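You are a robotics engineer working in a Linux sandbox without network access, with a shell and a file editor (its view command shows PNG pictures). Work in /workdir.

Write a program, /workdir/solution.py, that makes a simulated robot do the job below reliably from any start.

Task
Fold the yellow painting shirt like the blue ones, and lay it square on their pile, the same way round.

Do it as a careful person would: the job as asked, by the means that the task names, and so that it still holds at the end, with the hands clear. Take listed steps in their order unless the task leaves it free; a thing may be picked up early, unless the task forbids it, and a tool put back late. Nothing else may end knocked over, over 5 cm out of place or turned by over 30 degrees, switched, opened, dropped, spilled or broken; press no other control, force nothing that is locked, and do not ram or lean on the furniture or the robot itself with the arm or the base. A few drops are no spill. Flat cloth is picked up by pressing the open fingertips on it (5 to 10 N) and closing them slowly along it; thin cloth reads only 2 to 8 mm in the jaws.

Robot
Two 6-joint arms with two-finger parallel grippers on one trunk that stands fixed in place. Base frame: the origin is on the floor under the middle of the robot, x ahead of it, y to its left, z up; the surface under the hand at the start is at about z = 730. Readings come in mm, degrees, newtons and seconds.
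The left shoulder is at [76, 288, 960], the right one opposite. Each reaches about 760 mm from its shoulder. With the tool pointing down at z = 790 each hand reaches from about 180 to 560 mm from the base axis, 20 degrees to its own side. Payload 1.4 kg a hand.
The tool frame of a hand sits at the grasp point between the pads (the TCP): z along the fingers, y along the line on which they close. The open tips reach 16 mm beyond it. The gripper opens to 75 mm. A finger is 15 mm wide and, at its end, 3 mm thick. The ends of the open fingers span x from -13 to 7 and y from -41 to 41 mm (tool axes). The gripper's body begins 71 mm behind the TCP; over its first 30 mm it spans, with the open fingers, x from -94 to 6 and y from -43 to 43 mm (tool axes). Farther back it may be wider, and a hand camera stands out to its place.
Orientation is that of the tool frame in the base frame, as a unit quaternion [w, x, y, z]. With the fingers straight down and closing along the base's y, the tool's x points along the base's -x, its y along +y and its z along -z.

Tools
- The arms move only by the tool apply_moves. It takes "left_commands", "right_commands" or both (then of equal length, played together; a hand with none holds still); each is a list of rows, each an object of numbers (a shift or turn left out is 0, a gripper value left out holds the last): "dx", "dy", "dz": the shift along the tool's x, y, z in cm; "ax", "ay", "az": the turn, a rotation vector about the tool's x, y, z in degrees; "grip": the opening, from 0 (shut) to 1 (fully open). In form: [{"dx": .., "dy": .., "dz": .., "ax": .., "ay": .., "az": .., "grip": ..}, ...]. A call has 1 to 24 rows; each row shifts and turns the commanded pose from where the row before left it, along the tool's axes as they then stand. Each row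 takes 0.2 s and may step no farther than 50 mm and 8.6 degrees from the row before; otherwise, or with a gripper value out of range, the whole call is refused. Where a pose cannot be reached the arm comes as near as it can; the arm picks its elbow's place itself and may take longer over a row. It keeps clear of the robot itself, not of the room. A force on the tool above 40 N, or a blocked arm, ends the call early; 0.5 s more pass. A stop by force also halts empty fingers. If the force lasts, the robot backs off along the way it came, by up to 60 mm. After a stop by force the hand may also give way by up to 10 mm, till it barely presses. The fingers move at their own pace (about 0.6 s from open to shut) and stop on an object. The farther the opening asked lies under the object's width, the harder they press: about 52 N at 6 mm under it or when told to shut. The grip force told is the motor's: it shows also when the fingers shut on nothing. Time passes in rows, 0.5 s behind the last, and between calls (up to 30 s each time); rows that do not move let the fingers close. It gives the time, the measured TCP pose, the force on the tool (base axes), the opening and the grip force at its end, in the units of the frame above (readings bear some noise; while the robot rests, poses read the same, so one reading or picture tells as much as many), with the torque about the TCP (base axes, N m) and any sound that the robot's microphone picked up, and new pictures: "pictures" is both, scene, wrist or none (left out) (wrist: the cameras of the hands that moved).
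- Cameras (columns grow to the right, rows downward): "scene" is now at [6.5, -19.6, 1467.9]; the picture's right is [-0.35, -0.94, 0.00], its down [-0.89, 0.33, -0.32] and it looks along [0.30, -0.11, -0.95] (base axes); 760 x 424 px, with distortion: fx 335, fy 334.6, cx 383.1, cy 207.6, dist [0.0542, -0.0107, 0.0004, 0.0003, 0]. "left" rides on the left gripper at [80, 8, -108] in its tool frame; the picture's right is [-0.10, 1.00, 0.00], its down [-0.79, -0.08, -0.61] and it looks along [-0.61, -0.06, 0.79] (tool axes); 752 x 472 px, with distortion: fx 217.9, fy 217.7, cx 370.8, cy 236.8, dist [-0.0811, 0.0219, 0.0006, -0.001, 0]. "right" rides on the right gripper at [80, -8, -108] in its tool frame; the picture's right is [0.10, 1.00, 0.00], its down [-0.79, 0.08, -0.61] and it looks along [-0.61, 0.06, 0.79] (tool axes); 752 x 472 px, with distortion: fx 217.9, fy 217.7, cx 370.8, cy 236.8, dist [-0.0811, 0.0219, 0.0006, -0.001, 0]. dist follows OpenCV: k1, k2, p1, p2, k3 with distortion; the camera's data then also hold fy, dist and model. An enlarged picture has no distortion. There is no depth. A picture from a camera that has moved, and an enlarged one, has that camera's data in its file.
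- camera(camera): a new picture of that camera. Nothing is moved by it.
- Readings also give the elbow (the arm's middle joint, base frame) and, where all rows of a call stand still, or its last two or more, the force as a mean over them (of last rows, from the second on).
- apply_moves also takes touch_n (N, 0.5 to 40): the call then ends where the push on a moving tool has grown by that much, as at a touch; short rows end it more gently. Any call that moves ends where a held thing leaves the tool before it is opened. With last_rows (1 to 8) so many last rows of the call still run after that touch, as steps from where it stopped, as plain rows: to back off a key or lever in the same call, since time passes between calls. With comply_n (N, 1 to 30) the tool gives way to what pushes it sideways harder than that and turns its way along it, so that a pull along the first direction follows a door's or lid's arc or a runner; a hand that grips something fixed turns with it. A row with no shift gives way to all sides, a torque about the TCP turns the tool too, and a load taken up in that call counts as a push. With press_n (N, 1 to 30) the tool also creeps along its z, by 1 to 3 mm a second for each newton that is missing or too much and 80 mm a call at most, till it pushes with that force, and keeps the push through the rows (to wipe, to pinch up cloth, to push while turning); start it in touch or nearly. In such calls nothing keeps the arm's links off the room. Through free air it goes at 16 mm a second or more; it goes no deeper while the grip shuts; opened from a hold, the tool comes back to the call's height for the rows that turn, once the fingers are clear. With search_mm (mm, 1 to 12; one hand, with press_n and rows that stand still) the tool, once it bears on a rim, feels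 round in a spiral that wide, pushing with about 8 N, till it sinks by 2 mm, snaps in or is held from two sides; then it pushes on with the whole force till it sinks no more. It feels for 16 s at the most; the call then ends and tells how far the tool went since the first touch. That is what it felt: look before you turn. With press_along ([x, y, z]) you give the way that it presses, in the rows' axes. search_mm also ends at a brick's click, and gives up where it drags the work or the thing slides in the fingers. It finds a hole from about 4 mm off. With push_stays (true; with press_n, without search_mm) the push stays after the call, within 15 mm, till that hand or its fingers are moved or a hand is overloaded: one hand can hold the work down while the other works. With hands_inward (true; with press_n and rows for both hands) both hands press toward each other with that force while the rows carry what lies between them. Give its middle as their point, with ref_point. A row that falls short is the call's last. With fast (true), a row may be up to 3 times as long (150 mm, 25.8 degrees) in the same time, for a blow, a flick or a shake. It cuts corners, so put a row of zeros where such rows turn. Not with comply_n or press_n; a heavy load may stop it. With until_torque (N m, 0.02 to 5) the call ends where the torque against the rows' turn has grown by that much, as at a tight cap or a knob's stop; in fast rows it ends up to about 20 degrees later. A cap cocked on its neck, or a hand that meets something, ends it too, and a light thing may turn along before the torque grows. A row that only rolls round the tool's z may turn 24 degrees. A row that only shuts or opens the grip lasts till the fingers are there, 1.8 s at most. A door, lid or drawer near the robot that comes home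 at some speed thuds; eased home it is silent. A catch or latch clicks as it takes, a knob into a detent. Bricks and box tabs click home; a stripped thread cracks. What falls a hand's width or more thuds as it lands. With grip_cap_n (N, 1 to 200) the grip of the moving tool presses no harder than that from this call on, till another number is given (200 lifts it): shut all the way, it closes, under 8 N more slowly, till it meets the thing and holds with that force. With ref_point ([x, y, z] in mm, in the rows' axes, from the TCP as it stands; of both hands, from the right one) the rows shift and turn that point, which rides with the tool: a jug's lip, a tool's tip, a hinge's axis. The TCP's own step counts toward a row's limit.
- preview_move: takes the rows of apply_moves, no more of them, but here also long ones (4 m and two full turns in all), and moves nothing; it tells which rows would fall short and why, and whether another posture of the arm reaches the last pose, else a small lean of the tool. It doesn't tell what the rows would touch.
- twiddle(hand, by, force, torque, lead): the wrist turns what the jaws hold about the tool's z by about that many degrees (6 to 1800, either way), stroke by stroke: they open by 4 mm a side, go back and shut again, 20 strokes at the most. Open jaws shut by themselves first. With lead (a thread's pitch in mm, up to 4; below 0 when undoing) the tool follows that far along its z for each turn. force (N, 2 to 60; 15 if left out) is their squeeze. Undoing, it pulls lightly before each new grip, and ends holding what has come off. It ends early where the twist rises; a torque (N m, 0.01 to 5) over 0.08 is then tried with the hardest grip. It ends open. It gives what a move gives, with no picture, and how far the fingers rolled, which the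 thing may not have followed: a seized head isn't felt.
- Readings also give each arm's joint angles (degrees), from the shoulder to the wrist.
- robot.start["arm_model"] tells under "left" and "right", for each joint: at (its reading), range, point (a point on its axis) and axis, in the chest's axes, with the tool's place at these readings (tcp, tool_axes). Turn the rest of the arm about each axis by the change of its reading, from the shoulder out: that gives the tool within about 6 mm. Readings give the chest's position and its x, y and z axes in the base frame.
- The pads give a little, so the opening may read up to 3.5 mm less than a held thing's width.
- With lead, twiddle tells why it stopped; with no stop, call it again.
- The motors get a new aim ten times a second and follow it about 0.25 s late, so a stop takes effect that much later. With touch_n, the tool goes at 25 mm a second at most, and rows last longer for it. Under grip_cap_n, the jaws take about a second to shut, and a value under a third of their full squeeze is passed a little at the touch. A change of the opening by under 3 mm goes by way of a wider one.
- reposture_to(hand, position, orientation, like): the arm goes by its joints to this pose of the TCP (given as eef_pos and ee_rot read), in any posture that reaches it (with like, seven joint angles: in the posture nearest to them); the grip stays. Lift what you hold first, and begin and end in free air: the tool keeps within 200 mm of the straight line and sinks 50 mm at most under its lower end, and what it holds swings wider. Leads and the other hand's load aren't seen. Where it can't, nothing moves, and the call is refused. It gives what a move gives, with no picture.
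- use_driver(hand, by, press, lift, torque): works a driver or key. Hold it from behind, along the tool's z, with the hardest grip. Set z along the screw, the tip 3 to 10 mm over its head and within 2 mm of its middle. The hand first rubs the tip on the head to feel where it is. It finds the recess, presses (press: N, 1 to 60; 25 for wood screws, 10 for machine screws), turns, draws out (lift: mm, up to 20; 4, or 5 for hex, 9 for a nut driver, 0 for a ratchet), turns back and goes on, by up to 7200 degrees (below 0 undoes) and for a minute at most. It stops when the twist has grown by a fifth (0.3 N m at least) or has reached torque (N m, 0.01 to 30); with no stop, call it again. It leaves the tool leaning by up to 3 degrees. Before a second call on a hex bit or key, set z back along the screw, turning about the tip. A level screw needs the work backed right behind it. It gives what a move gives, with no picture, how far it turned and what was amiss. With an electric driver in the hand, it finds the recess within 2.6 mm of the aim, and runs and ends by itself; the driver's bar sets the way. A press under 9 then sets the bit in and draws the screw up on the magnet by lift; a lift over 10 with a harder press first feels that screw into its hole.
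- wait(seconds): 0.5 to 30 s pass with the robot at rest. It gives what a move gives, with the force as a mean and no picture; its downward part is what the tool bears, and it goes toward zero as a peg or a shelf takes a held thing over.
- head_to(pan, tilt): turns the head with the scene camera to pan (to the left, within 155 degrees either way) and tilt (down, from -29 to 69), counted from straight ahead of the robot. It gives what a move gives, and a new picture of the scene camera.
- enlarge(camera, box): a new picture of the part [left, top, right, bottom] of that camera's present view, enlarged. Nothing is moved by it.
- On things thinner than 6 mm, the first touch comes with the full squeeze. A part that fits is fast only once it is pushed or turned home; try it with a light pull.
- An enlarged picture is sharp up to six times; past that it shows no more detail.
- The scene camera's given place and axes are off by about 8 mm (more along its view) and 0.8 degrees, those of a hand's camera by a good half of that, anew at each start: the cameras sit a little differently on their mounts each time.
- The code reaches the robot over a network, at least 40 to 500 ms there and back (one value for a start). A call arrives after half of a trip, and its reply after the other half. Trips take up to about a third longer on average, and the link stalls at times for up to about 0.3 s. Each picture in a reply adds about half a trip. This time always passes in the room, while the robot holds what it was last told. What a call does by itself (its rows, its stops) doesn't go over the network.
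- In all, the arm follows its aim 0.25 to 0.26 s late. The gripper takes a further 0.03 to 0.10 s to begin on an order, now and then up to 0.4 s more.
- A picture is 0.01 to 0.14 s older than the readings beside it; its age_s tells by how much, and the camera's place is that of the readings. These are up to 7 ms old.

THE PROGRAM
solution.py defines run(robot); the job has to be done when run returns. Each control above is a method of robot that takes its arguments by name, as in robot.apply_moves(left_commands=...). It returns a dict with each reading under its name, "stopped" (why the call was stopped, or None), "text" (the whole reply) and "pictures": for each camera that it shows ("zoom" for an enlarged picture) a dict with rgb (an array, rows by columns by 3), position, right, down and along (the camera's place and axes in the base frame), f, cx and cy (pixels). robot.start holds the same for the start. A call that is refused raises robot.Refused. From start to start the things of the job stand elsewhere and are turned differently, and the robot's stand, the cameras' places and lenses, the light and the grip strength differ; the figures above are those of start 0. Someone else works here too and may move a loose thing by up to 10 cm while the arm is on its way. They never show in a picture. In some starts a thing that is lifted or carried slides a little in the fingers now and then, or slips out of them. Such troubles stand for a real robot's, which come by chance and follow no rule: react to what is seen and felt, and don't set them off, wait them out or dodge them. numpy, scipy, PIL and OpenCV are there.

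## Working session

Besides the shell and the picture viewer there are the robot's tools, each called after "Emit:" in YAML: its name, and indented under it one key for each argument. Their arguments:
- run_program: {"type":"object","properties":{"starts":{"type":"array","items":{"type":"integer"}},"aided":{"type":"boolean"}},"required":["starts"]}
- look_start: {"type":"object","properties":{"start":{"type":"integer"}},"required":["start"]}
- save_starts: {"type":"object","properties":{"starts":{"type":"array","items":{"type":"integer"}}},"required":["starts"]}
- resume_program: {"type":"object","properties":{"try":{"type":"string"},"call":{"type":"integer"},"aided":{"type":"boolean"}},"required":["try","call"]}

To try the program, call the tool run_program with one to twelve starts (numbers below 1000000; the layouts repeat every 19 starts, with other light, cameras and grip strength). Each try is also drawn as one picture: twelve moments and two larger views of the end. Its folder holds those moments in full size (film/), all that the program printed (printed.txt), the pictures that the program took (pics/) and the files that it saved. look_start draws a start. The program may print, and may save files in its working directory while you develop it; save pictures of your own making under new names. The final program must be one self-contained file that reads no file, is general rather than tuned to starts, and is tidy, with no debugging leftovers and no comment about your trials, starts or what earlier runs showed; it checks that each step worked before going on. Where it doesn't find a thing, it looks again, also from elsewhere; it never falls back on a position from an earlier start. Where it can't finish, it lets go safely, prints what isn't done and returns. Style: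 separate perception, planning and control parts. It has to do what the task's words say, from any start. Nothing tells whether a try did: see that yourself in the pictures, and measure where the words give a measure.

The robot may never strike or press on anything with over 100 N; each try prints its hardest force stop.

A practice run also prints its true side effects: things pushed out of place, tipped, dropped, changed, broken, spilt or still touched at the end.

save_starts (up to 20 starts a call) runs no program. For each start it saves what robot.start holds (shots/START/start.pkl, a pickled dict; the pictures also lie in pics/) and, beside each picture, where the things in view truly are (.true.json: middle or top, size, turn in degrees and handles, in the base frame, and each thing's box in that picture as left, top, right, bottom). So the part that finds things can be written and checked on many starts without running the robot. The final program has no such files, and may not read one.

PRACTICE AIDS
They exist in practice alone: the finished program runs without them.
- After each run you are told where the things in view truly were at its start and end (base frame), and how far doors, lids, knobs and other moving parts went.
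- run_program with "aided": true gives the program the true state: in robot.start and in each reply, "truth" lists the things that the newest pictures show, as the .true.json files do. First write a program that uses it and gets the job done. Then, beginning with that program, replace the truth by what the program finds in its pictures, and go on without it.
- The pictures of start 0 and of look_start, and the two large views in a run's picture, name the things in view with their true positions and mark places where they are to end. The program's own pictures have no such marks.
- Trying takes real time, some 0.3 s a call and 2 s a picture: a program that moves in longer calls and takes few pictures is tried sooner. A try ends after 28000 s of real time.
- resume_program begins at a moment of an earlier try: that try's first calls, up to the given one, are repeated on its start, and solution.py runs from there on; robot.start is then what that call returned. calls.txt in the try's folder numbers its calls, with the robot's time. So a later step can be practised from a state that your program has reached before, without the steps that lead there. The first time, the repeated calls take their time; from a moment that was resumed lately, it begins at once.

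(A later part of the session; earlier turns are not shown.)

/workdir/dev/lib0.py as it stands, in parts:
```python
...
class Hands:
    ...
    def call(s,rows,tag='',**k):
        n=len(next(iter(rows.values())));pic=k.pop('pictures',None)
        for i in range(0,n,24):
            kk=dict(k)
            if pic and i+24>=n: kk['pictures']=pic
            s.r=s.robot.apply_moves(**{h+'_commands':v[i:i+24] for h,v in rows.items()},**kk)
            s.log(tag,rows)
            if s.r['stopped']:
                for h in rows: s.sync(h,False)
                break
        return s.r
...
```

```bash
cd /workdir && cat dev/plan0.py
```

```text
BASE={'left':np.array([60.,300,960]),'right':np.array([60.,-300,960])}
L1=264.;L2=np.hypot(245,60);A2=np.arctan2(60,245)
TOOL=np.array([[-12,28,-86,20],[-12,-28,-86,20],[-76,28,-86,20],[-76,-28,-86,20],[-44,0,-125,33],[-44,0,-166,36],[35,0,-115,12],[87,0,-117,27]],float)
def arm(h,tipp,R):
    p=tipp-R@TIP;W=p-166.3*R[:,:,2]-44*R[:,:,0];d=W-BASE[h];rad=np.hypot(d[:,0],d[:,1])
    e=np.c_[d[:,:2]/rad[:,None],0*rad];n=np.c_[-e[:,1],e[:,0],0*rad];up=np.array([0,0,1.]);z=R[:,:,2]
    dot=lambda a,b:(a*b).sum(-1)
    th=np.arctan2(-z[:,2],dot(z,e));q5=np.arcsin(np.clip(dot(z,n),-1,1))
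    ax5=e*np.sin(th)[:,None]+up*np.cos(th)[:,None];q6=np.arctan2(dot(R[:,:,1],ax5),-dot(R[:,:,0],ax5))
    r=rad-20-74*np.cos(th);v=d[:,2]+74*np.sin(th);D0=np.hypot(r,v);D=np.clip(D0,20,L1+L2-.01)
    q2=np.arctan2(r,v)-np.arccos((L1**2+D**2-L2**2)/(2*L1*D));bend=np.pi-np.arccos((L1**2+L2**2-D**2)/(2*L1*L2));q3=bend+A2;q4=th-(q2+q3-np.pi/2)
    q2d,q3,q4,q5,q6,bend=np.degrees([q2,q3,q4,q5,q6,bend])
    m=np.min([q2d+88,118-q2d,175-q3,(bend-10)/2-np.abs(D0-D)/3,88-abs(q4),88-abs(q5),118-abs(q6)],0)
    sh=BASE[h]+20*e;el=sh+L1*(e*np.sin(q2)[:,None]+up*np.cos(q2)[:,None]);j4=sh+e*r[:,None]+up*v[:,None]
    C=np.concatenate([p[:,None]+np.einsum('nij,kj->nki',R,TOOL[:,:3]),np.stack([(sh+el)/2,*[el+(j4-el)*f for f in (0,.25,.5,.75,1)],W,W+45*ax5],1)],1)
    return m,C
RAD=np.r_[TOOL[:,3],40,55,50,45,40,48,48,40]
LEANS=np.array([(a,b) for a in range(-44,61,4) for b in range(-56,57,4) if np.hypot(a,b)<=61],float)
def lean_R(l,yaw): return Rot.from_rotvec(np.c_[l[:,1],-l[:,0],0*l[:,0]],degrees=True).as_matrix()@ori(yaw)
def pen(x,soft,scale): return (np.maximum(soft-x,0)/scale)**2*100
def plan(H,keys,dense=True):
    if dense:
        prev={h:K(tippos(H,h),tippos(H,h)[2],yawof(H.cmd[h][1])) for h in keys[0]};new=[]
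        for k in keys:
            n=int(max(max(np.linalg.norm(k[h]['p']-prev[h]['p'])/45,abs(k[h]['yaw']-prev[h]['yaw'])/16) for h in k))+1
            for i in range(1,n): f=i/n;new.append({h:dict(k[h],p=prev[h]['p']*(1-f)+k[h]['p']*f,yaw=prev[h]['yaw']*(1-f)+k[h]['yaw']*f,level=0) for h in k})
            new.append(k);prev=k
        keys=new
    """keys: list of {hand: dict(p,yaw,level,lean)}"""
    hs=sorted(keys[0]);cand={}
    for h in hs:
        cand[h]=[]
        for k in keys:
            k=k[h];t=np.radians(k['yaw']);l=LEANS@np.array([[np.cos(t),np.sin(t)],[-np.sin(t),np.cos(t)]]);R=lean_R(l,k['yaw']);m,C=arm(h,np.array(k['p'],float),R)
            slab=(np.linalg.norm(np.maximum(np.maximum([-60,-400,868]-C,C-[160,400,893]),0),axis=2)-RAD).min(1)
            c=pen(m,12,2)+pen(slab,25,5)+pen((C[...,2]-RAD).min(1)-730,25,5)+pen(480-(C[...,1]+RAD).max(1),20,10)
            c+=.2*((l-k.get('lean',(0,0)))**2).sum(1)*k.get('w',1)+(8*LEANS[:,1]**2 if k.get('level') else 0)
            cand[h].append((l,R,C,c))
    body={h:[arm(h,H.cmd[h][0]+H.cmd[h][1]@TIP,H.cmd[h][1][None])[1][0]]*len(keys) for h in B if h not in hs};out={}
    for h in hs+hs if len(hs)>1 else hs:
        o=L if h==R_ else R_;z=H.cmd[h][1][:,2];prev=z[None,:2]*np.degrees(np.arccos(min(1,-z[2])))/max(np.hypot(*z[:2]),1e-9);tot=np.zeros(1);back=[]
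        for i,(l,R,C,c) in enumerate(cand[h]):
            if o in body: c=c+pen((np.linalg.norm(C[:,:,None]-body[o][i],axis=3)-RAD[:,None]-RAD).min((1,2)),25,6)
            t=tot[None]+.3*((l[:,None]-prev[None])**2).sum(2);back.append(t.argmin(1));tot=t.min(1)+c;prev=l
        j=tot.argmin();ids=[]
        for b in back[::-1]: ids.append(j);j=b[j]
        ids=ids[::-1];body[h]=[c[2][j] for c,j in zip(cand[h],ids)];out[h]=[c[1][j] for c,j in zip(cand[h],ids)];H.leans=getattr(H,'leans',{});H.leans[h]=np.array([c[0][j] for c,j in zip(cand[h],ids)])
    return [{h:tip(k[h]['p'],out[h][i],k[h].get('g')) for h in hs} for i,k in enumerate(keys)]
def K(p,z,yaw,**k): return dict(p=at(p,z),yaw=yaw,**k)
def tippos(H,h): return H.cmd[h][0]+H.cmd[h][1]@TIP
def yawof(R):
    z=R[:,2];ax=np.cross(z,[0,0,-1]);s=np.linalg.norm(ax);Q=Rot.from_rotvec(ax/max(s,1e-9)*np.arctan2(s,-z[2])).as_matrix()@R;return ang(-Q[:,0])
def travel(H,t,z=815,**kw):
    keys=[]
    for f in (0,.25,.5,.75,1):
        keys.append({h:K(tippos(H,h)*(1-f)+k['p']*f,max(z,tippos(H,h)[2]*(1-f)+k['p'][2]*f),yawof(H.cmd[h][1])*(1-f)+k['yaw']*f,g=k.get('g')) for h,k in t.items()})
    return H.path(plan(H,keys[1:-1]+[t]),step=48,**kw)
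def pinch2(H,t,opening=.5,z=732,depth=10,pic=None):
    travel(H,{h:K(p,z+45,yaw,level=1,g=opening) for h,(p,yaw) in t.items()},tag='travel')
    w=plan(H,[{h:K(p,z+15,yaw,level=1) for h,(p,yaw) in t.items()}]);print('lean',H.leans)
    H.path(w+[{h:tip(at(p,z-depth),w[0][h][1]) for h,(p,yaw) in t.items()}],step=12,tag='press',pictures=pic)
    for k in range(4):
        r=H.call({h:[{'grip':0},{}] for h in t},tag='close',pictures=pic)
        if not r['stopped'] and all(r[h+'_finger_force']>25 for h in t): break
    for h in t: H.grip[h]=0
def park2(H,**k): travel(H,{L:K([270,360],965,0,g=.5),R_:K([160,-540],965,-60,g=.5)},z=860,tag='park',**k)
def compliance(h,p,R):
    m,C=arm(h,np.array(p,float),R[None]);C=C[0];el,j4,W=C[9],C[13],C[14];ax5=(C[15]-W)/45
    e=at(W-BASE[h],0);e/=np.linalg.norm(e);n=np.array([-e[1],e[0],0]);sh=BASE[h]+20*e
    J=np.array([np.cross(a,p-q) for a,q in (([0,0,1.],BASE[h]),(n,sh),(n,el),(n,j4),(ax5,W),(R[:,2],W))]).T
    return J@np.diag(1/np.array([90e3,90e3,90e3,25e3,25e3,25e3]))@J.T
def pinch3(H,t,opening=.5,z=732,force=7,pic=None,pref={}):
    travel(H,{h:K(p,z+32,yaw,level=1,g=opening,**pref.get(h,{})) for h,(p,yaw) in t.items()},tag='travel')
    w=plan(H,[{h:K(p,z+15,yaw,level=1,**pref.get(h,{})) for h,(p,yaw) in t.items()}],False);print('lean',*[H.leans[h] for h in t])
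    R={h:w[0][h][1] for h in t};todo=list(t)
    for k in range(3):
        C={h:compliance(h,at(t[h][0],z),R[h])[:,2] for h in todo}
        H.path([{h:tip(at(t[h][0],z+18),R[h],opening) for h in todo},{h:tip(at(t[h][0],z),R[h]) for h in todo},{h:tip(at(t[h][0],z-4)-3*C[h],R[h]) for h in todo}],step=12,tag='touch')
        H.go({h:tip(at(t[h][0],(H.pos(h)+R[h]@TIP)[2])-(force+2*k)*C[h],R[h]) for h in todo},step=12,tag='press',pictures=pic)
        H.call({h:[{'grip':float(g),'dz':.01*(-1)**i} for i,g in enumerate(np.linspace(opening,0,5)[1:])] for h in todo},tag='close',pictures=pic)
        if H.r['stopped']: H.jaws(todo,0,tag='close2')
        for h in todo: H.grip[h]=0
        todo=[h for h in todo if H.r[h+'_width']<1]
        if not todo: break
    H.go({h:tip(at(t[h][0],z+12),R[h]) for h in t},step=25,tag='ease')
_log=[]
def print(*a):
    _log.append(' '.join(map(str,a)))
def run(robot):
    try: run0(robot)
    finally:
        if hasattr(robot,'twiddle'): open('log.txt','w').write('\n'.join(_log)+'\n')
```

```bash
cd /workdir && cat dev/e4.py; cat dev/dry.py
```

```text
def run0(robot):
    H=Hands(robot);real=hasattr(robot,'twiddle')
    y=yellow(H);c=np.array(y['own_corners']);o=at((c[0]+c[1])/2,0);a=ang(np.array(y['neck'])-o);u=unit(a);v=unit(a+90)
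    pile=[t for t in H.r['truth'] if 'folded' in t['name']][0]['centre']
    st={261:3,225:8,201:4,226:11,220:6,263:18,247:10,196:1}[int(c[0][0])]
    #        line open path  cross  transfer-lean
    V={3:(86,.42,'A','two',0),4:(86,.42,'B','edge',30),6:(80,.42,'C','edge',0),18:(92,.35,'A','two',30),
       8:(86,.5,'B',.5,0),11:(80,.42,'A',1.,0),10:(86,.42,'C',.7,0),1:(80,.35,'B','two',15)}[st]
    line,op,path,cross,tl=V
    robot.head_to(pan=-8,tilt=60)
    cam=robot.start['pictures']['scene'];f=cam['f']
    def look(pile=False):
        park2(H);H.truth();H.zoom([int(cam['cx']+x*f) if i%2==0 else int(cam['cy']+x*f) for i,x in enumerate((.05,-.22,.85,.23) if pile else (-.55,-.26,.55,.34))])
    pl=o+u*25-v*line;pr=o+u*400-v*line;ln=375;m=(pl+pr)/2
    pinch3(H,{L:(pl,a+15),R_:(pr,a+20)},opening=op)
    def bar(c,z,al,tw=0,**k): return {L:K(at(c,0)-unit(al)*ln/2,z,al+tw*.75,**k),R_:K(at(c,0)+unit(al)*ln/2,z,al+tw,**k)}
    AL=-72;C0=np.array([272,-25,0]);W=unit(AL+90)
    H.path(plan(H,[bar(m+[0,15,0],790,a-4,20),bar(m+[0,40,0],880,a-22,20),bar([380,0],1000,-45,20),bar([320,-15],1100,-68,20),bar(C0,1100,AL,20)],False),step=36,tag='up');H.truth()
    S=lambda s,h,al=0,**k:bar(C0+s*W,732+h,AL,15,**k)
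    H.path(plan(H,[S(0,343),S(85,260),S(185,168),S(315,45),S(345,25)],False),step=28,tag='lay');H.truth()
    P={'A':[(320,90),(265,145),(205,150),(165,95),(130,50),(90,38),(55,16)],
       'B':[(320,90),(270,145),(225,135),(170,60),(140,42),(90,38),(55,16)],
       'C':[(320,90),(265,145),(205,140),(130,65),(90,40),(55,16)]}[path]
    H.path(plan(H,[S(s,h,-89.9,lean=(25,0)) for s,h in P[:3]],False),step=25,tag='back1',pictures='wrist');H.truth()
    H.path(plan(H,[S(s,h,-89.9,lean=(25,0)) for s,h in P[3:]],False),step=20,tag='back2',pictures='both');H.truth()
    H.jaws(B,.4,tag='open');H.rel({h:[-25,0,60] for h in B},step=25,tag='off');look()
    y=yellow(H);c=np.array(y['own_corners']);neck=at(y['neck'],0)
    if not real: cen=C0+128*W;neck=cen+208*unit(AL)
    else: cen=at(y['centre'],0)
    a=np.clip(ang(neck-cen),AL-5,AL+5);u=unit(a);w=unit(a+90);mid=neck-u*217
    x0=pile[0]-115;py=pile[1]
    if cross in('two','edge'):
        d=62 if cross=='two' else 74;yl,yr=(0,0) if cross=='two' else (-90,90);ll,lr=(10,34) if cross=='two' else (0,0)
        pinch3(H,{L:(mid+w*d,a+90+yl),R_:(mid-w*d,a+90+yr)},z=734,pic='wrist',opening=.55,pref={R_:dict(lean=w[:2]*lr)})
        def sp(c,z,al): return {L:K(at(c,0)+unit(al)*d,z,al+yl,lean=-unit(al)[:2]*ll),R_:K(at(c,0)-unit(al)*d,z,al+yr,lean=unit(al)[:2]*lr)}
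        b=-58;ub=unit(b);g=np.array([350,30,0])
        H.path(plan(H,[sp(mid+ub*10,790,a+92),sp(mid+ub*40,880,a+96),sp(g+ub*130,975,b+90),sp(g+ub*180,975,b+90)]),step=25,tag='lift',pictures='both');H.truth()
        H.path(plan(H,[sp(g+ub*s,z,b+90) for s,z in((180,925),(100,835),(30,770),(0,750))]),step=23,tag='down')
        H.jaws(B,.4,tag='open');H.rel({h:[0,0,50] for h in B},step=25,tag='off');look()
        yaw=b+90
        if tl:
            lo=26*np.sin(np.radians(tl));R=ori(yaw,tl,b)
            travel(H,{R_:K(g-ub*30,800,yaw,lean=ub[:2]*tl,g=.7,w=10)});H.go({R_:tip(at(g-ub*30,722+lo),R)},step=15,tag='foot');H.go({R_:tip(at(g+ub*18,722+lo),R)},step=12,tag='slide',pictures='wrist')
            H.path([{R_:tip(at(g+ub*18*q,722+lo*q),R,.7*q)} for q in (.8,.6,.4,.2,0)],tag='close',pictures='wrist')
        else: pinch3(H,{R_:(g,yaw)},opening=.6,z=734,pic='wrist')
        keys=(K(g+ub*15,800,yaw),K(g+ub*60,890,yaw),K(g+ub*150,1005,yaw),K([x0+215,py],1010,90));yaw=90
    else:
        pinch3(H,{R_:(mid,a+90)},opening=cross,z=734,pic='wrist')
        keys=(K(mid,800,a+90),K(mid,890,a+90),K(mid,1005,25),K([x0+230,(py+mid[1])/2],1010,50),K([x0+215,py],1010,90));yaw=90
    H.path(plan(H,[{R_:k} for k in keys]),step=30,tag='carry',pictures='both');H.truth()
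    H.path(plan(H,[{R_:K([x0+s,py],z,yaw)} for s,z in ((215,965),(150,890),(80,825),(22,790))]),step=18,tag='place');H.truth()
    H.jaws([R_],.5,tag='open');H.rel({R_:[0,0,70]},step=25,tag='off');look(True)
import sys,pickle,json,numpy as np,io,contextlib
from scipy.spatial.transform import Rotation as Rot
exec(open('/workdir/dev/ik.py').read())
class Fake:
    class Refused(Exception):pass
    def __init__(s,st):
        s.start=pickle.load(open(f'/workdir/shots/{st}/start.pkl','rb'));s.start['truth']=json.load(open(f'/workdir/shots/{st}/pics/000_scene.true.json'))['things']
        s.r=dict(s.start);s.c={h:(np.array(s.r[h+'_eef_pos']),Rot.from_quat(np.roll(s.r[h+'_ee_rot'],-1)).as_matrix()) for h in('left','right')};s.n=0;s.out=[]
    def head_to(s,**k): s.n+=1;return s.r
    enlarge=camera=wait=head_to
    def apply_moves(s,left_commands=None,right_commands=None,**k):
        s.n+=1;rows={h:v for h,v in(('left',left_commands),('right',right_commands)) if v};n=len(next(iter(rows.values())));w={};s.r=dict(s.r)
        def rec(k,v,i,x=''):
            if k not in w or v<w[k][0]: w[k]=(v,i,x)
        for i in range(n):
            S={}
            for h in s.c:
                p,R=s.c[h]
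                if h in rows:
                    r=rows[h][i];p=p+R@np.array([r.get(a,0)*10 for a in('dx','dy','dz')]);R=R@Rot.from_rotvec([r.get(a,0) for a in('ax','ay','az')],degrees=True).as_matrix();s.c[h]=(p,R)
                    if 'grip' in r: s.r[h+'_width']=max(r['grip']*75,3)
                p=np.array([p[0],p[1],max(p[2],733+16*-R[2,2])]);m,q,P=ik(h,p,R);S[h]=spheres(h,p,R,P);rec('ik'+h[0],m,i,(p.round().tolist(),q.round().tolist()));rec('slab'+h[0],slab_gap(S[h]),i,p.round());rec('tab'+h[0],(S[h][2:,2]-S[h][2:,3]).min()-730,i)
                rec('wall'+h[0],700-(S[h][:,0]+S[h][:,3]).max(),i);rec('door'+h[0],500-(S[h][:,1]+S[h][:,3]).max(),i)
                s.r[h+'_eef_pos']=[p[0],p[1],max(p[2],731+16*-R[2,2])];s.r[h+'_ee_rot']=np.roll(Rot.from_matrix(R).as_quat(),1)
            rec('arms',arm_gap(*S.values()),i)
        s.r['t']+=n*.2+.7
        bad={k:v for k,v in w.items() if v[0]<4}
        if bad: print('   !! call',s.n,'rows',n,*['%s %.0f@%d %s'%(k,*v) for k,v in bad.items()],file=sys.stderr)
        return s.r
if __name__=='__main__':
  for st in sys.argv[1:]:
    g={};exec(open('/workdir/solution.py').read(),g);f=Fake(int(st));print('== start',st,file=sys.stderr)
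    with contextlib.redirect_stdout(io.StringIO()): g['run'](f)
    print('   t',round(f.r['t']),'calls',f.n,file=sys.stderr)
```

```bash
cd /workdir && sed -i 's/g=np.array(\[350,30,0\])/g=np.array([372,30,0])/; s/4:(86,.42,.B.,.edge.,30)/4:(86,.42,"B","edge",15)/; s/18:(92,.35,.A.,.two.,30)/18:(92,.35,"A","two",15)/' dev/e4.py && sed -i 's/for h in rows: s.sync(h,False)/for h in rows: s.sync(h)/' dev/lib0.py && cat dev/lib0.py dev/plan0.py dev/e4.py > solution.py && python3 dev/dry.py 3 4 6 18 8 11 10 1
```

```text
== start 3
   !! call 15 rows 20 slabr 0@15 [308. -52. 797.]
   t 87 calls 38
== start 4
   t 92 calls 39
== start 6
   t 92 calls 40
== start 18
   !! call 15 rows 20 slabr 0@15 [308. -52. 797.]
   t 85 calls 36
== start 8
   t 60 calls 26
== start 11
   t 59 calls 26
== start 10
   t 59 calls 26
== start 1
   !! call 15 rows 20 slabr 0@15 [308. -52. 797.]
   t 84 calls 36
```

View /workdir/start0/pics/000_scene.png

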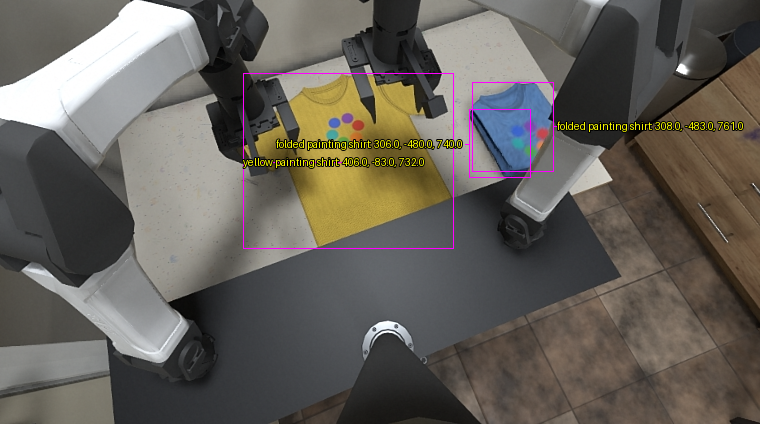

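Emit:
run_program:
  starts: [3,4,6,18,8,11,10,1]
  aided: true

```text
start 3: the program ran to its end; ended at 115 s after 49 calls; force stops 2, the hardest at 42 N; side effects: none; picture: runs/007_start3/film.png
truly, at the start (base frame, mm): yellow painting shirt middle [490.0, 10.0, 732.0], its own corners (two of the hem, then the upper outer ends) [[261.0, 180.0, 732.0], [256.0, -153.0, 732.0], [601.0, -244.0, 733.0], [608.0, 260.0, 733.0]], the middle of its top edge [693.0, 7.0, 732.0], 100% lying open; folded painting shirt middle [358.0, -483.0, 761.0], turned -89.0 degrees; folded painting shirt middle [356.0, -480.0, 740.0], turned -91.0 degrees
truly, at the end (base frame, mm): yellow painting shirt middle [395.0, -3.0, 737.0], its own corners (two of the hem, then the upper outer ends) [[337.0, 222.0, 732.0], [319.0, 210.0, 732.0], [489.0, -94.0, 735.0], [342.0, -124.0, 731.0]], the middle of its top edge [457.0, -191.0, 732.0], 47% lying open; door lever middle [39.0, 501.0, 1021.0], turned to -0.0 degrees (shut 0.0, open 40.0); folded painting shirt middle [356.0, -480.0, 740.0], turned -91.0 degrees
truly, parts that move: door lever turns from 0 (shut) to 40 (open) degrees: -0 at the start, -0 to -0 on the way, -0 at the end

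start 4: the program ran to its end; ended at 148 s after 48 calls; force stops 0; side effects: none; picture: runs/007_start4/film.png
truly, at the start (base frame, mm): yellow painting shirt middle [440.0, 7.0, 732.0], its own corners (two of the hem, then the upper outer ends) [[201.0, 162.0, 732.0], [217.0, -170.0, 732.0], [567.0, -239.0, 732.0], [542.0, 265.0, 733.0]], the middle of its top edge [643.0, 17.0, 732.0], 100% lying open; folded painting shirt middle [308.0, -483.0, 761.0], turned -89.0 degrees; folded painting shirt middle [306.0, -480.0, 740.0], turned -91.0 degrees
truly, at the end (base frame, mm): yellow painting shirt middle [371.0, -430.0, 778.0], its own corners (two of the hem, then the upper outer ends) [[200.0, -506.0, 800.0], [365.0, -524.0, 785.0], [419.0, -379.0, 784.0], [463.0, -365.0, 775.0]], the middle of its top edge [414.0, -351.0, 732.0], 28% lying open; folded painting shirt middle [308.0, -483.0, 761.0], turned -89.0 degrees; folded painting shirt middle [306.0, -480.0, 740.0], turned -91.0 degrees

start 6: the program ran to its end; ended at 148 s after 49 calls; force stops 0; side effects: none; picture: runs/007_start6/film.png
truly, at the start (base frame, mm): yellow painting shirt middle [428.0, -54.0, 732.0], its own corners (two of the hem, then the upper outer ends) [[220.0, 141.0, 732.0], [177.0, -189.0, 732.0], [509.0, -319.0, 733.0], [574.0, 181.0, 733.0]], the middle of its top edge [629.0, -80.0, 732.0], 100% lying open; folded painting shirt middle [308.0, -483.0, 761.0], turned -89.0 degrees; folded painting shirt middle [306.0, -480.0, 740.0], turned -91.0 degrees
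truly, at the end (base frame, mm): yellow painting shirt middle [372.0, -88.0, 752.0], its own corners (two of the hem, then the upper outer ends) [[355.0, -30.0, 731.0], [345.0, -128.0, 749.0], [441.0, -115.0, 752.0], [364.0, -121.0, 731.0]], the middle of its top edge [404.0, -186.0, 737.0], 24% lying open; folded painting shirt middle [308.0, -483.0, 761.0], turned -89.0 degrees; folded painting shirt middle [306.0, -480.0, 740.0], turned -91.0 degrees

start 18: the program ran to its end; ended at 128 s after 50 calls; force stops 2, the hardest at 40 N; side effects: none; picture: runs/007_start18/film.png
truly, at the start (base frame, mm): yellow painting shirt middle [480.0, 33.0, 732.0], its own corners (two of the hem, then the upper outer ends) [[263.0, 219.0, 732.0], [235.0, -113.0, 732.0], [573.0, -228.0, 733.0], [616.0, 275.0, 733.0]], the middle of its top edge [682.0, 16.0, 732.0], 100% lying open; folded painting shirt middle [358.0, -433.0, 761.0], turned -89.0 degrees; folded painting shirt middle [356.0, -430.0, 740.0], turned -91.0 degrees
truly, at the end (base frame, mm): yellow painting shirt middle [421.0, -144.0, 751.0], its own corners (two of the hem, then the upper outer ends) [[481.0, -43.0, 732.0], [303.0, -204.0, 731.0], [529.0, -186.0, 736.0], [394.0, -210.0, 731.0]], the middle of its top edge [484.0, -173.0, 771.0], 22% lying open; folded painting shirt middle [358.0, -433.0, 761.0], turned -89.0 degrees; folded painting shirt middle [356.0, -430.0, 740.0], turned -91.0 degrees
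truly, parts that move: door lever turns from 0 (shut) to 40 (open) degrees: -0 at the start, -0 to -0 on the way, -0 at the end

start 8: the program ran to its end; ended at 70 s after 26 calls; force stops 0; side effects: none; picture: runs/007_start8/film.png
truly, at the start (base frame, mm): yellow painting shirt middle [461.0, 57.0, 732.0], its own corners (two of the hem, then the upper outer ends) [[225.0, 217.0, 732.0], [235.0, -116.0, 732.0], [583.0, -192.0, 733.0], [568.0, 312.0, 733.0]], the middle of its top edge [664.0, 63.0, 732.0], 100% lying open; folded painting shirt middle [358.0, -383.0, 761.0], turned -89.0 degrees; folded painting shirt middle [356.0, -380.0, 740.0], turned -91.0 degrees
truly, at the end (base frame, mm): yellow painting shirt middle [405.0, -378.0, 795.0], its own corners (two of the hem, then the upper outer ends) [[495.0, -298.0, 778.0], [403.0, -298.0, 783.0], [473.0, -399.0, 794.0], [465.0, -298.0, 754.0]], the middle of its top edge [488.0, -434.0, 742.0], 24% lying open; folded painting shirt middle [358.0, -383.0, 761.0], turned -89.0 degrees; folded painting shirt middle [356.0, -380.0, 740.0], turned -91.0 degrees
truly, parts that move: door lever turns from 0 (shut) to 40 (open) degrees: -0 at the start, -0 to -0 on the way, -0 at the end

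start 11: the program ran to its end; ended at 68 s after 26 calls; force stops 0; side effects: none; picture: runs/007_start11/film.png
truly, at the start (base frame, mm): yellow painting shirt middle [443.0, 35.0, 732.0], its own corners (two of the hem, then the upper outer ends) [[226.0, 220.0, 732.0], [199.0, -112.0, 732.0], [537.0, -225.0, 733.0], [578.0, 278.0, 733.0]], the middle of its top edge [645.0, 19.0, 732.0], 100% lying open; folded painting shirt middle [358.0, -383.0, 761.0], turned -89.0 degrees; folded painting shirt middle [356.0, -380.0, 740.0], turned -91.0 degrees
truly, at the end (base frame, mm): yellow painting shirt middle [347.0, -387.0, 793.0], its own corners (two of the hem, then the upper outer ends) [[427.0, -349.0, 773.0], [417.0, -394.0, 777.0], [408.0, -345.0, 797.0], [377.0, -406.0, 788.0]], the middle of its top edge [458.0, -395.0, 773.0], 23% lying open; folded painting shirt middle [358.0, -383.0, 761.0], turned -89.0 degrees; folded painting shirt middle [356.0, -380.0, 740.0], turned -91.0 degrees
truly, parts that move: door lever turns from 0 (shut) to 40 (open) degrees: -0 at the start, -0 to -0 on the way, -0 at the end

start 10: the program ran to its end; ended at 69 s after 26 calls; force stops 0; side effects: none; picture: runs/007_start10/film.png
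truly, at the start (base frame, mm): yellow painting shirt middle [447.0, 97.0, 732.0], its own corners (two of the hem, then the upper outer ends) [[247.0, 300.0, 732.0], [191.0, -29.0, 732.0], [518.0, -171.0, 733.0], [602.0, 326.0, 733.0]], the middle of its top edge [647.0, 63.0, 732.0], 100% lying open; folded painting shirt middle [358.0, -333.0, 761.0], turned -89.0 degrees; folded painting shirt middle [356.0, -330.0, 740.0], turned -91.0 degrees
truly, at the end (base frame, mm): yellow painting shirt middle [346.0, -344.0, 795.0], its own corners (two of the hem, then the upper outer ends) [[462.0, -326.0, 782.0], [409.0, -372.0, 778.0], [401.0, -294.0, 810.0], [349.0, -369.0, 779.0]], the middle of its top edge [453.0, -334.0, 784.0], 20% lying open; folded painting shirt middle [358.0, -333.0, 761.0], turned -89.0 degrees; folded painting shirt middle [356.0, -330.0, 740.0], turned -91.0 degrees
truly, parts that move: door lever turns from 0 (shut) to 40 (open) degrees: -0 at the start, -0 to -0 on the way, -0 at the end

start 1: the program ran to its end; ended at 139 s after 48 calls; force stops 0; side effects: none; picture: runs/007_start1/film.png
truly, at the start (base frame, mm): yellow painting shirt middle [416.0, 81.0, 732.0], its own corners (two of the hem, then the upper outer ends) [[196.0, 262.0, 732.0], [174.0, -70.0, 732.0], [514.0, -179.0, 733.0], [547.0, 325.0, 733.0]], the middle of its top edge [619.0, 67.0, 732.0], 100% lying open; folded painting shirt middle [308.0, -383.0, 761.0], turned -89.0 degrees; folded painting shirt middle [306.0, -380.0, 740.0], turned -91.0 degrees
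truly, at the end (base frame, mm): yellow painting shirt middle [394.0, -131.0, 747.0], its own corners (two of the hem, then the upper outer ends) [[435.0, -76.0, 732.0], [290.0, -129.0, 767.0], [471.0, -231.0, 731.0], [289.0, -200.0, 750.0]], the middle of its top edge [478.0, -189.0, 742.0], 28% lying open; folded painting shirt middle [308.0, -383.0, 761.0], turned -89.0 degrees; folded painting shirt middle [306.0, -380.0, 740.0], turned -91.0 degrees
truly, parts that move: door lever turns from 0 (shut) to 40 (open) degrees: -0 at the start, -0 to -0 on the way, -0 at the end
```

```bash
cd /workdir && ls runs/007_start4/pics && cat dev/m.py dev/o.py && F=""; for s in 3 4 6 18 8 11 10 1; do F="$F $(ls runs/007_start$s/pics/*zoom*.png | head -1)"; done; python3 dev/o.py 4 200 620 -280 280 1.2 732 $F
```

```text
000_left.json
000_left.png
000_right.json
000_right.png
000_scene.json
000_scene.png
001_scene.json
001_scene.png
017_left.json
017_left.png
017_right.json
017_right.png
018_left.json
018_left.png
018_right.json
018_right.png
018_scene.json
018_scene.png
023_zoom.json
023_zoom.png
028_left.json
028_left.png
028_right.json
028_right.png
030_left.json
030_left.png
030_right.json
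030_right.png
033_left.json
033_left.png
034_left.json
034_left.png
037_left.json
037_left.png
038_left.json
038_left.png
041_left.json
041_left.png
041_right.json
041_right.png
041_scene.json
041_scene.png
049_zoom.json
049_zoom.png
053_right.json
053_right.png
054_right.json
054_right.png
057_right.json
057_right.png
057_scene.json
057_scene.png
065_zoom.json
065_zoom.png
import sys,cv2,numpy as np,glob
# montage: m.py cols scale files...
import os
if os.path.exists("/workdir/pics/m.png"): os.remove("/workdir/pics/m.png")
cols=int(sys.argv[1]);sc=float(sys.argv[2]);fs=[f for f in sys.argv[3:] if os.path.exists(f)]
ims=[cv2.imread(f) for f in fs];W=max(i.shape[1] for i in ims);Hh=max(i.shape[0] for i in ims)
out=[]
for f,i in zip(fs,ims):
    c=np.zeros((Hh,W,3),np.uint8);c[:i.shape[0],:i.shape[1]]=i;c=cv2.resize(c,None,fx=sc,fy=sc,interpolation=cv2.INTER_AREA)
    p=f.split('/');lab=(p[1][:3]+'/'+p[1].split('start')[-1]+' ' if p[0]=='runs' else '')+p[-1][:-4]
    cv2.putText(c,lab,(3,12),0,.42,(0,0,0),3);cv2.putText(c,lab,(3,12),0,.42,(255,255,255),1);out.append(c)
while len(out)%cols: out.append(out[0]*0)
cv2.imwrite('/workdir/pics/m.png',np.vstack([np.hstack(out[i:i+cols]) for i in range(0,len(out),cols)]))
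import sys,os;sys.path.insert(0,'/workdir/dev')
from vis import *
# o.py cols x0 x1 y0 y1 scale z files
cols=int(sys.argv[1]);x0,x1,y0,y1,s,z=map(float,sys.argv[2:8]);out=[]
if os.path.exists('/workdir/pics/m.png'): os.remove('/workdir/pics/m.png')
for f in sys.argv[8:]:
    c=ortho(load(f),z,(x0,x1),(y0,y1),s);p=f.split('/');lab=p[1][:3]+'/'+p[1].split('start')[-1]+' '+p[-1][:-4]
    cv2.putText(c,lab,(3,12),0,.42,(0,0,0),3);cv2.putText(c,lab,(3,12),0,.42,(255,255,255),1);out.append(c)
while len(out)%cols: out.append(out[0]*0)
cv2.imwrite('/workdir/pics/m.png',np.vstack([np.hstack(out[i:i+cols]) for i in range(0,len(out),cols)]))
```

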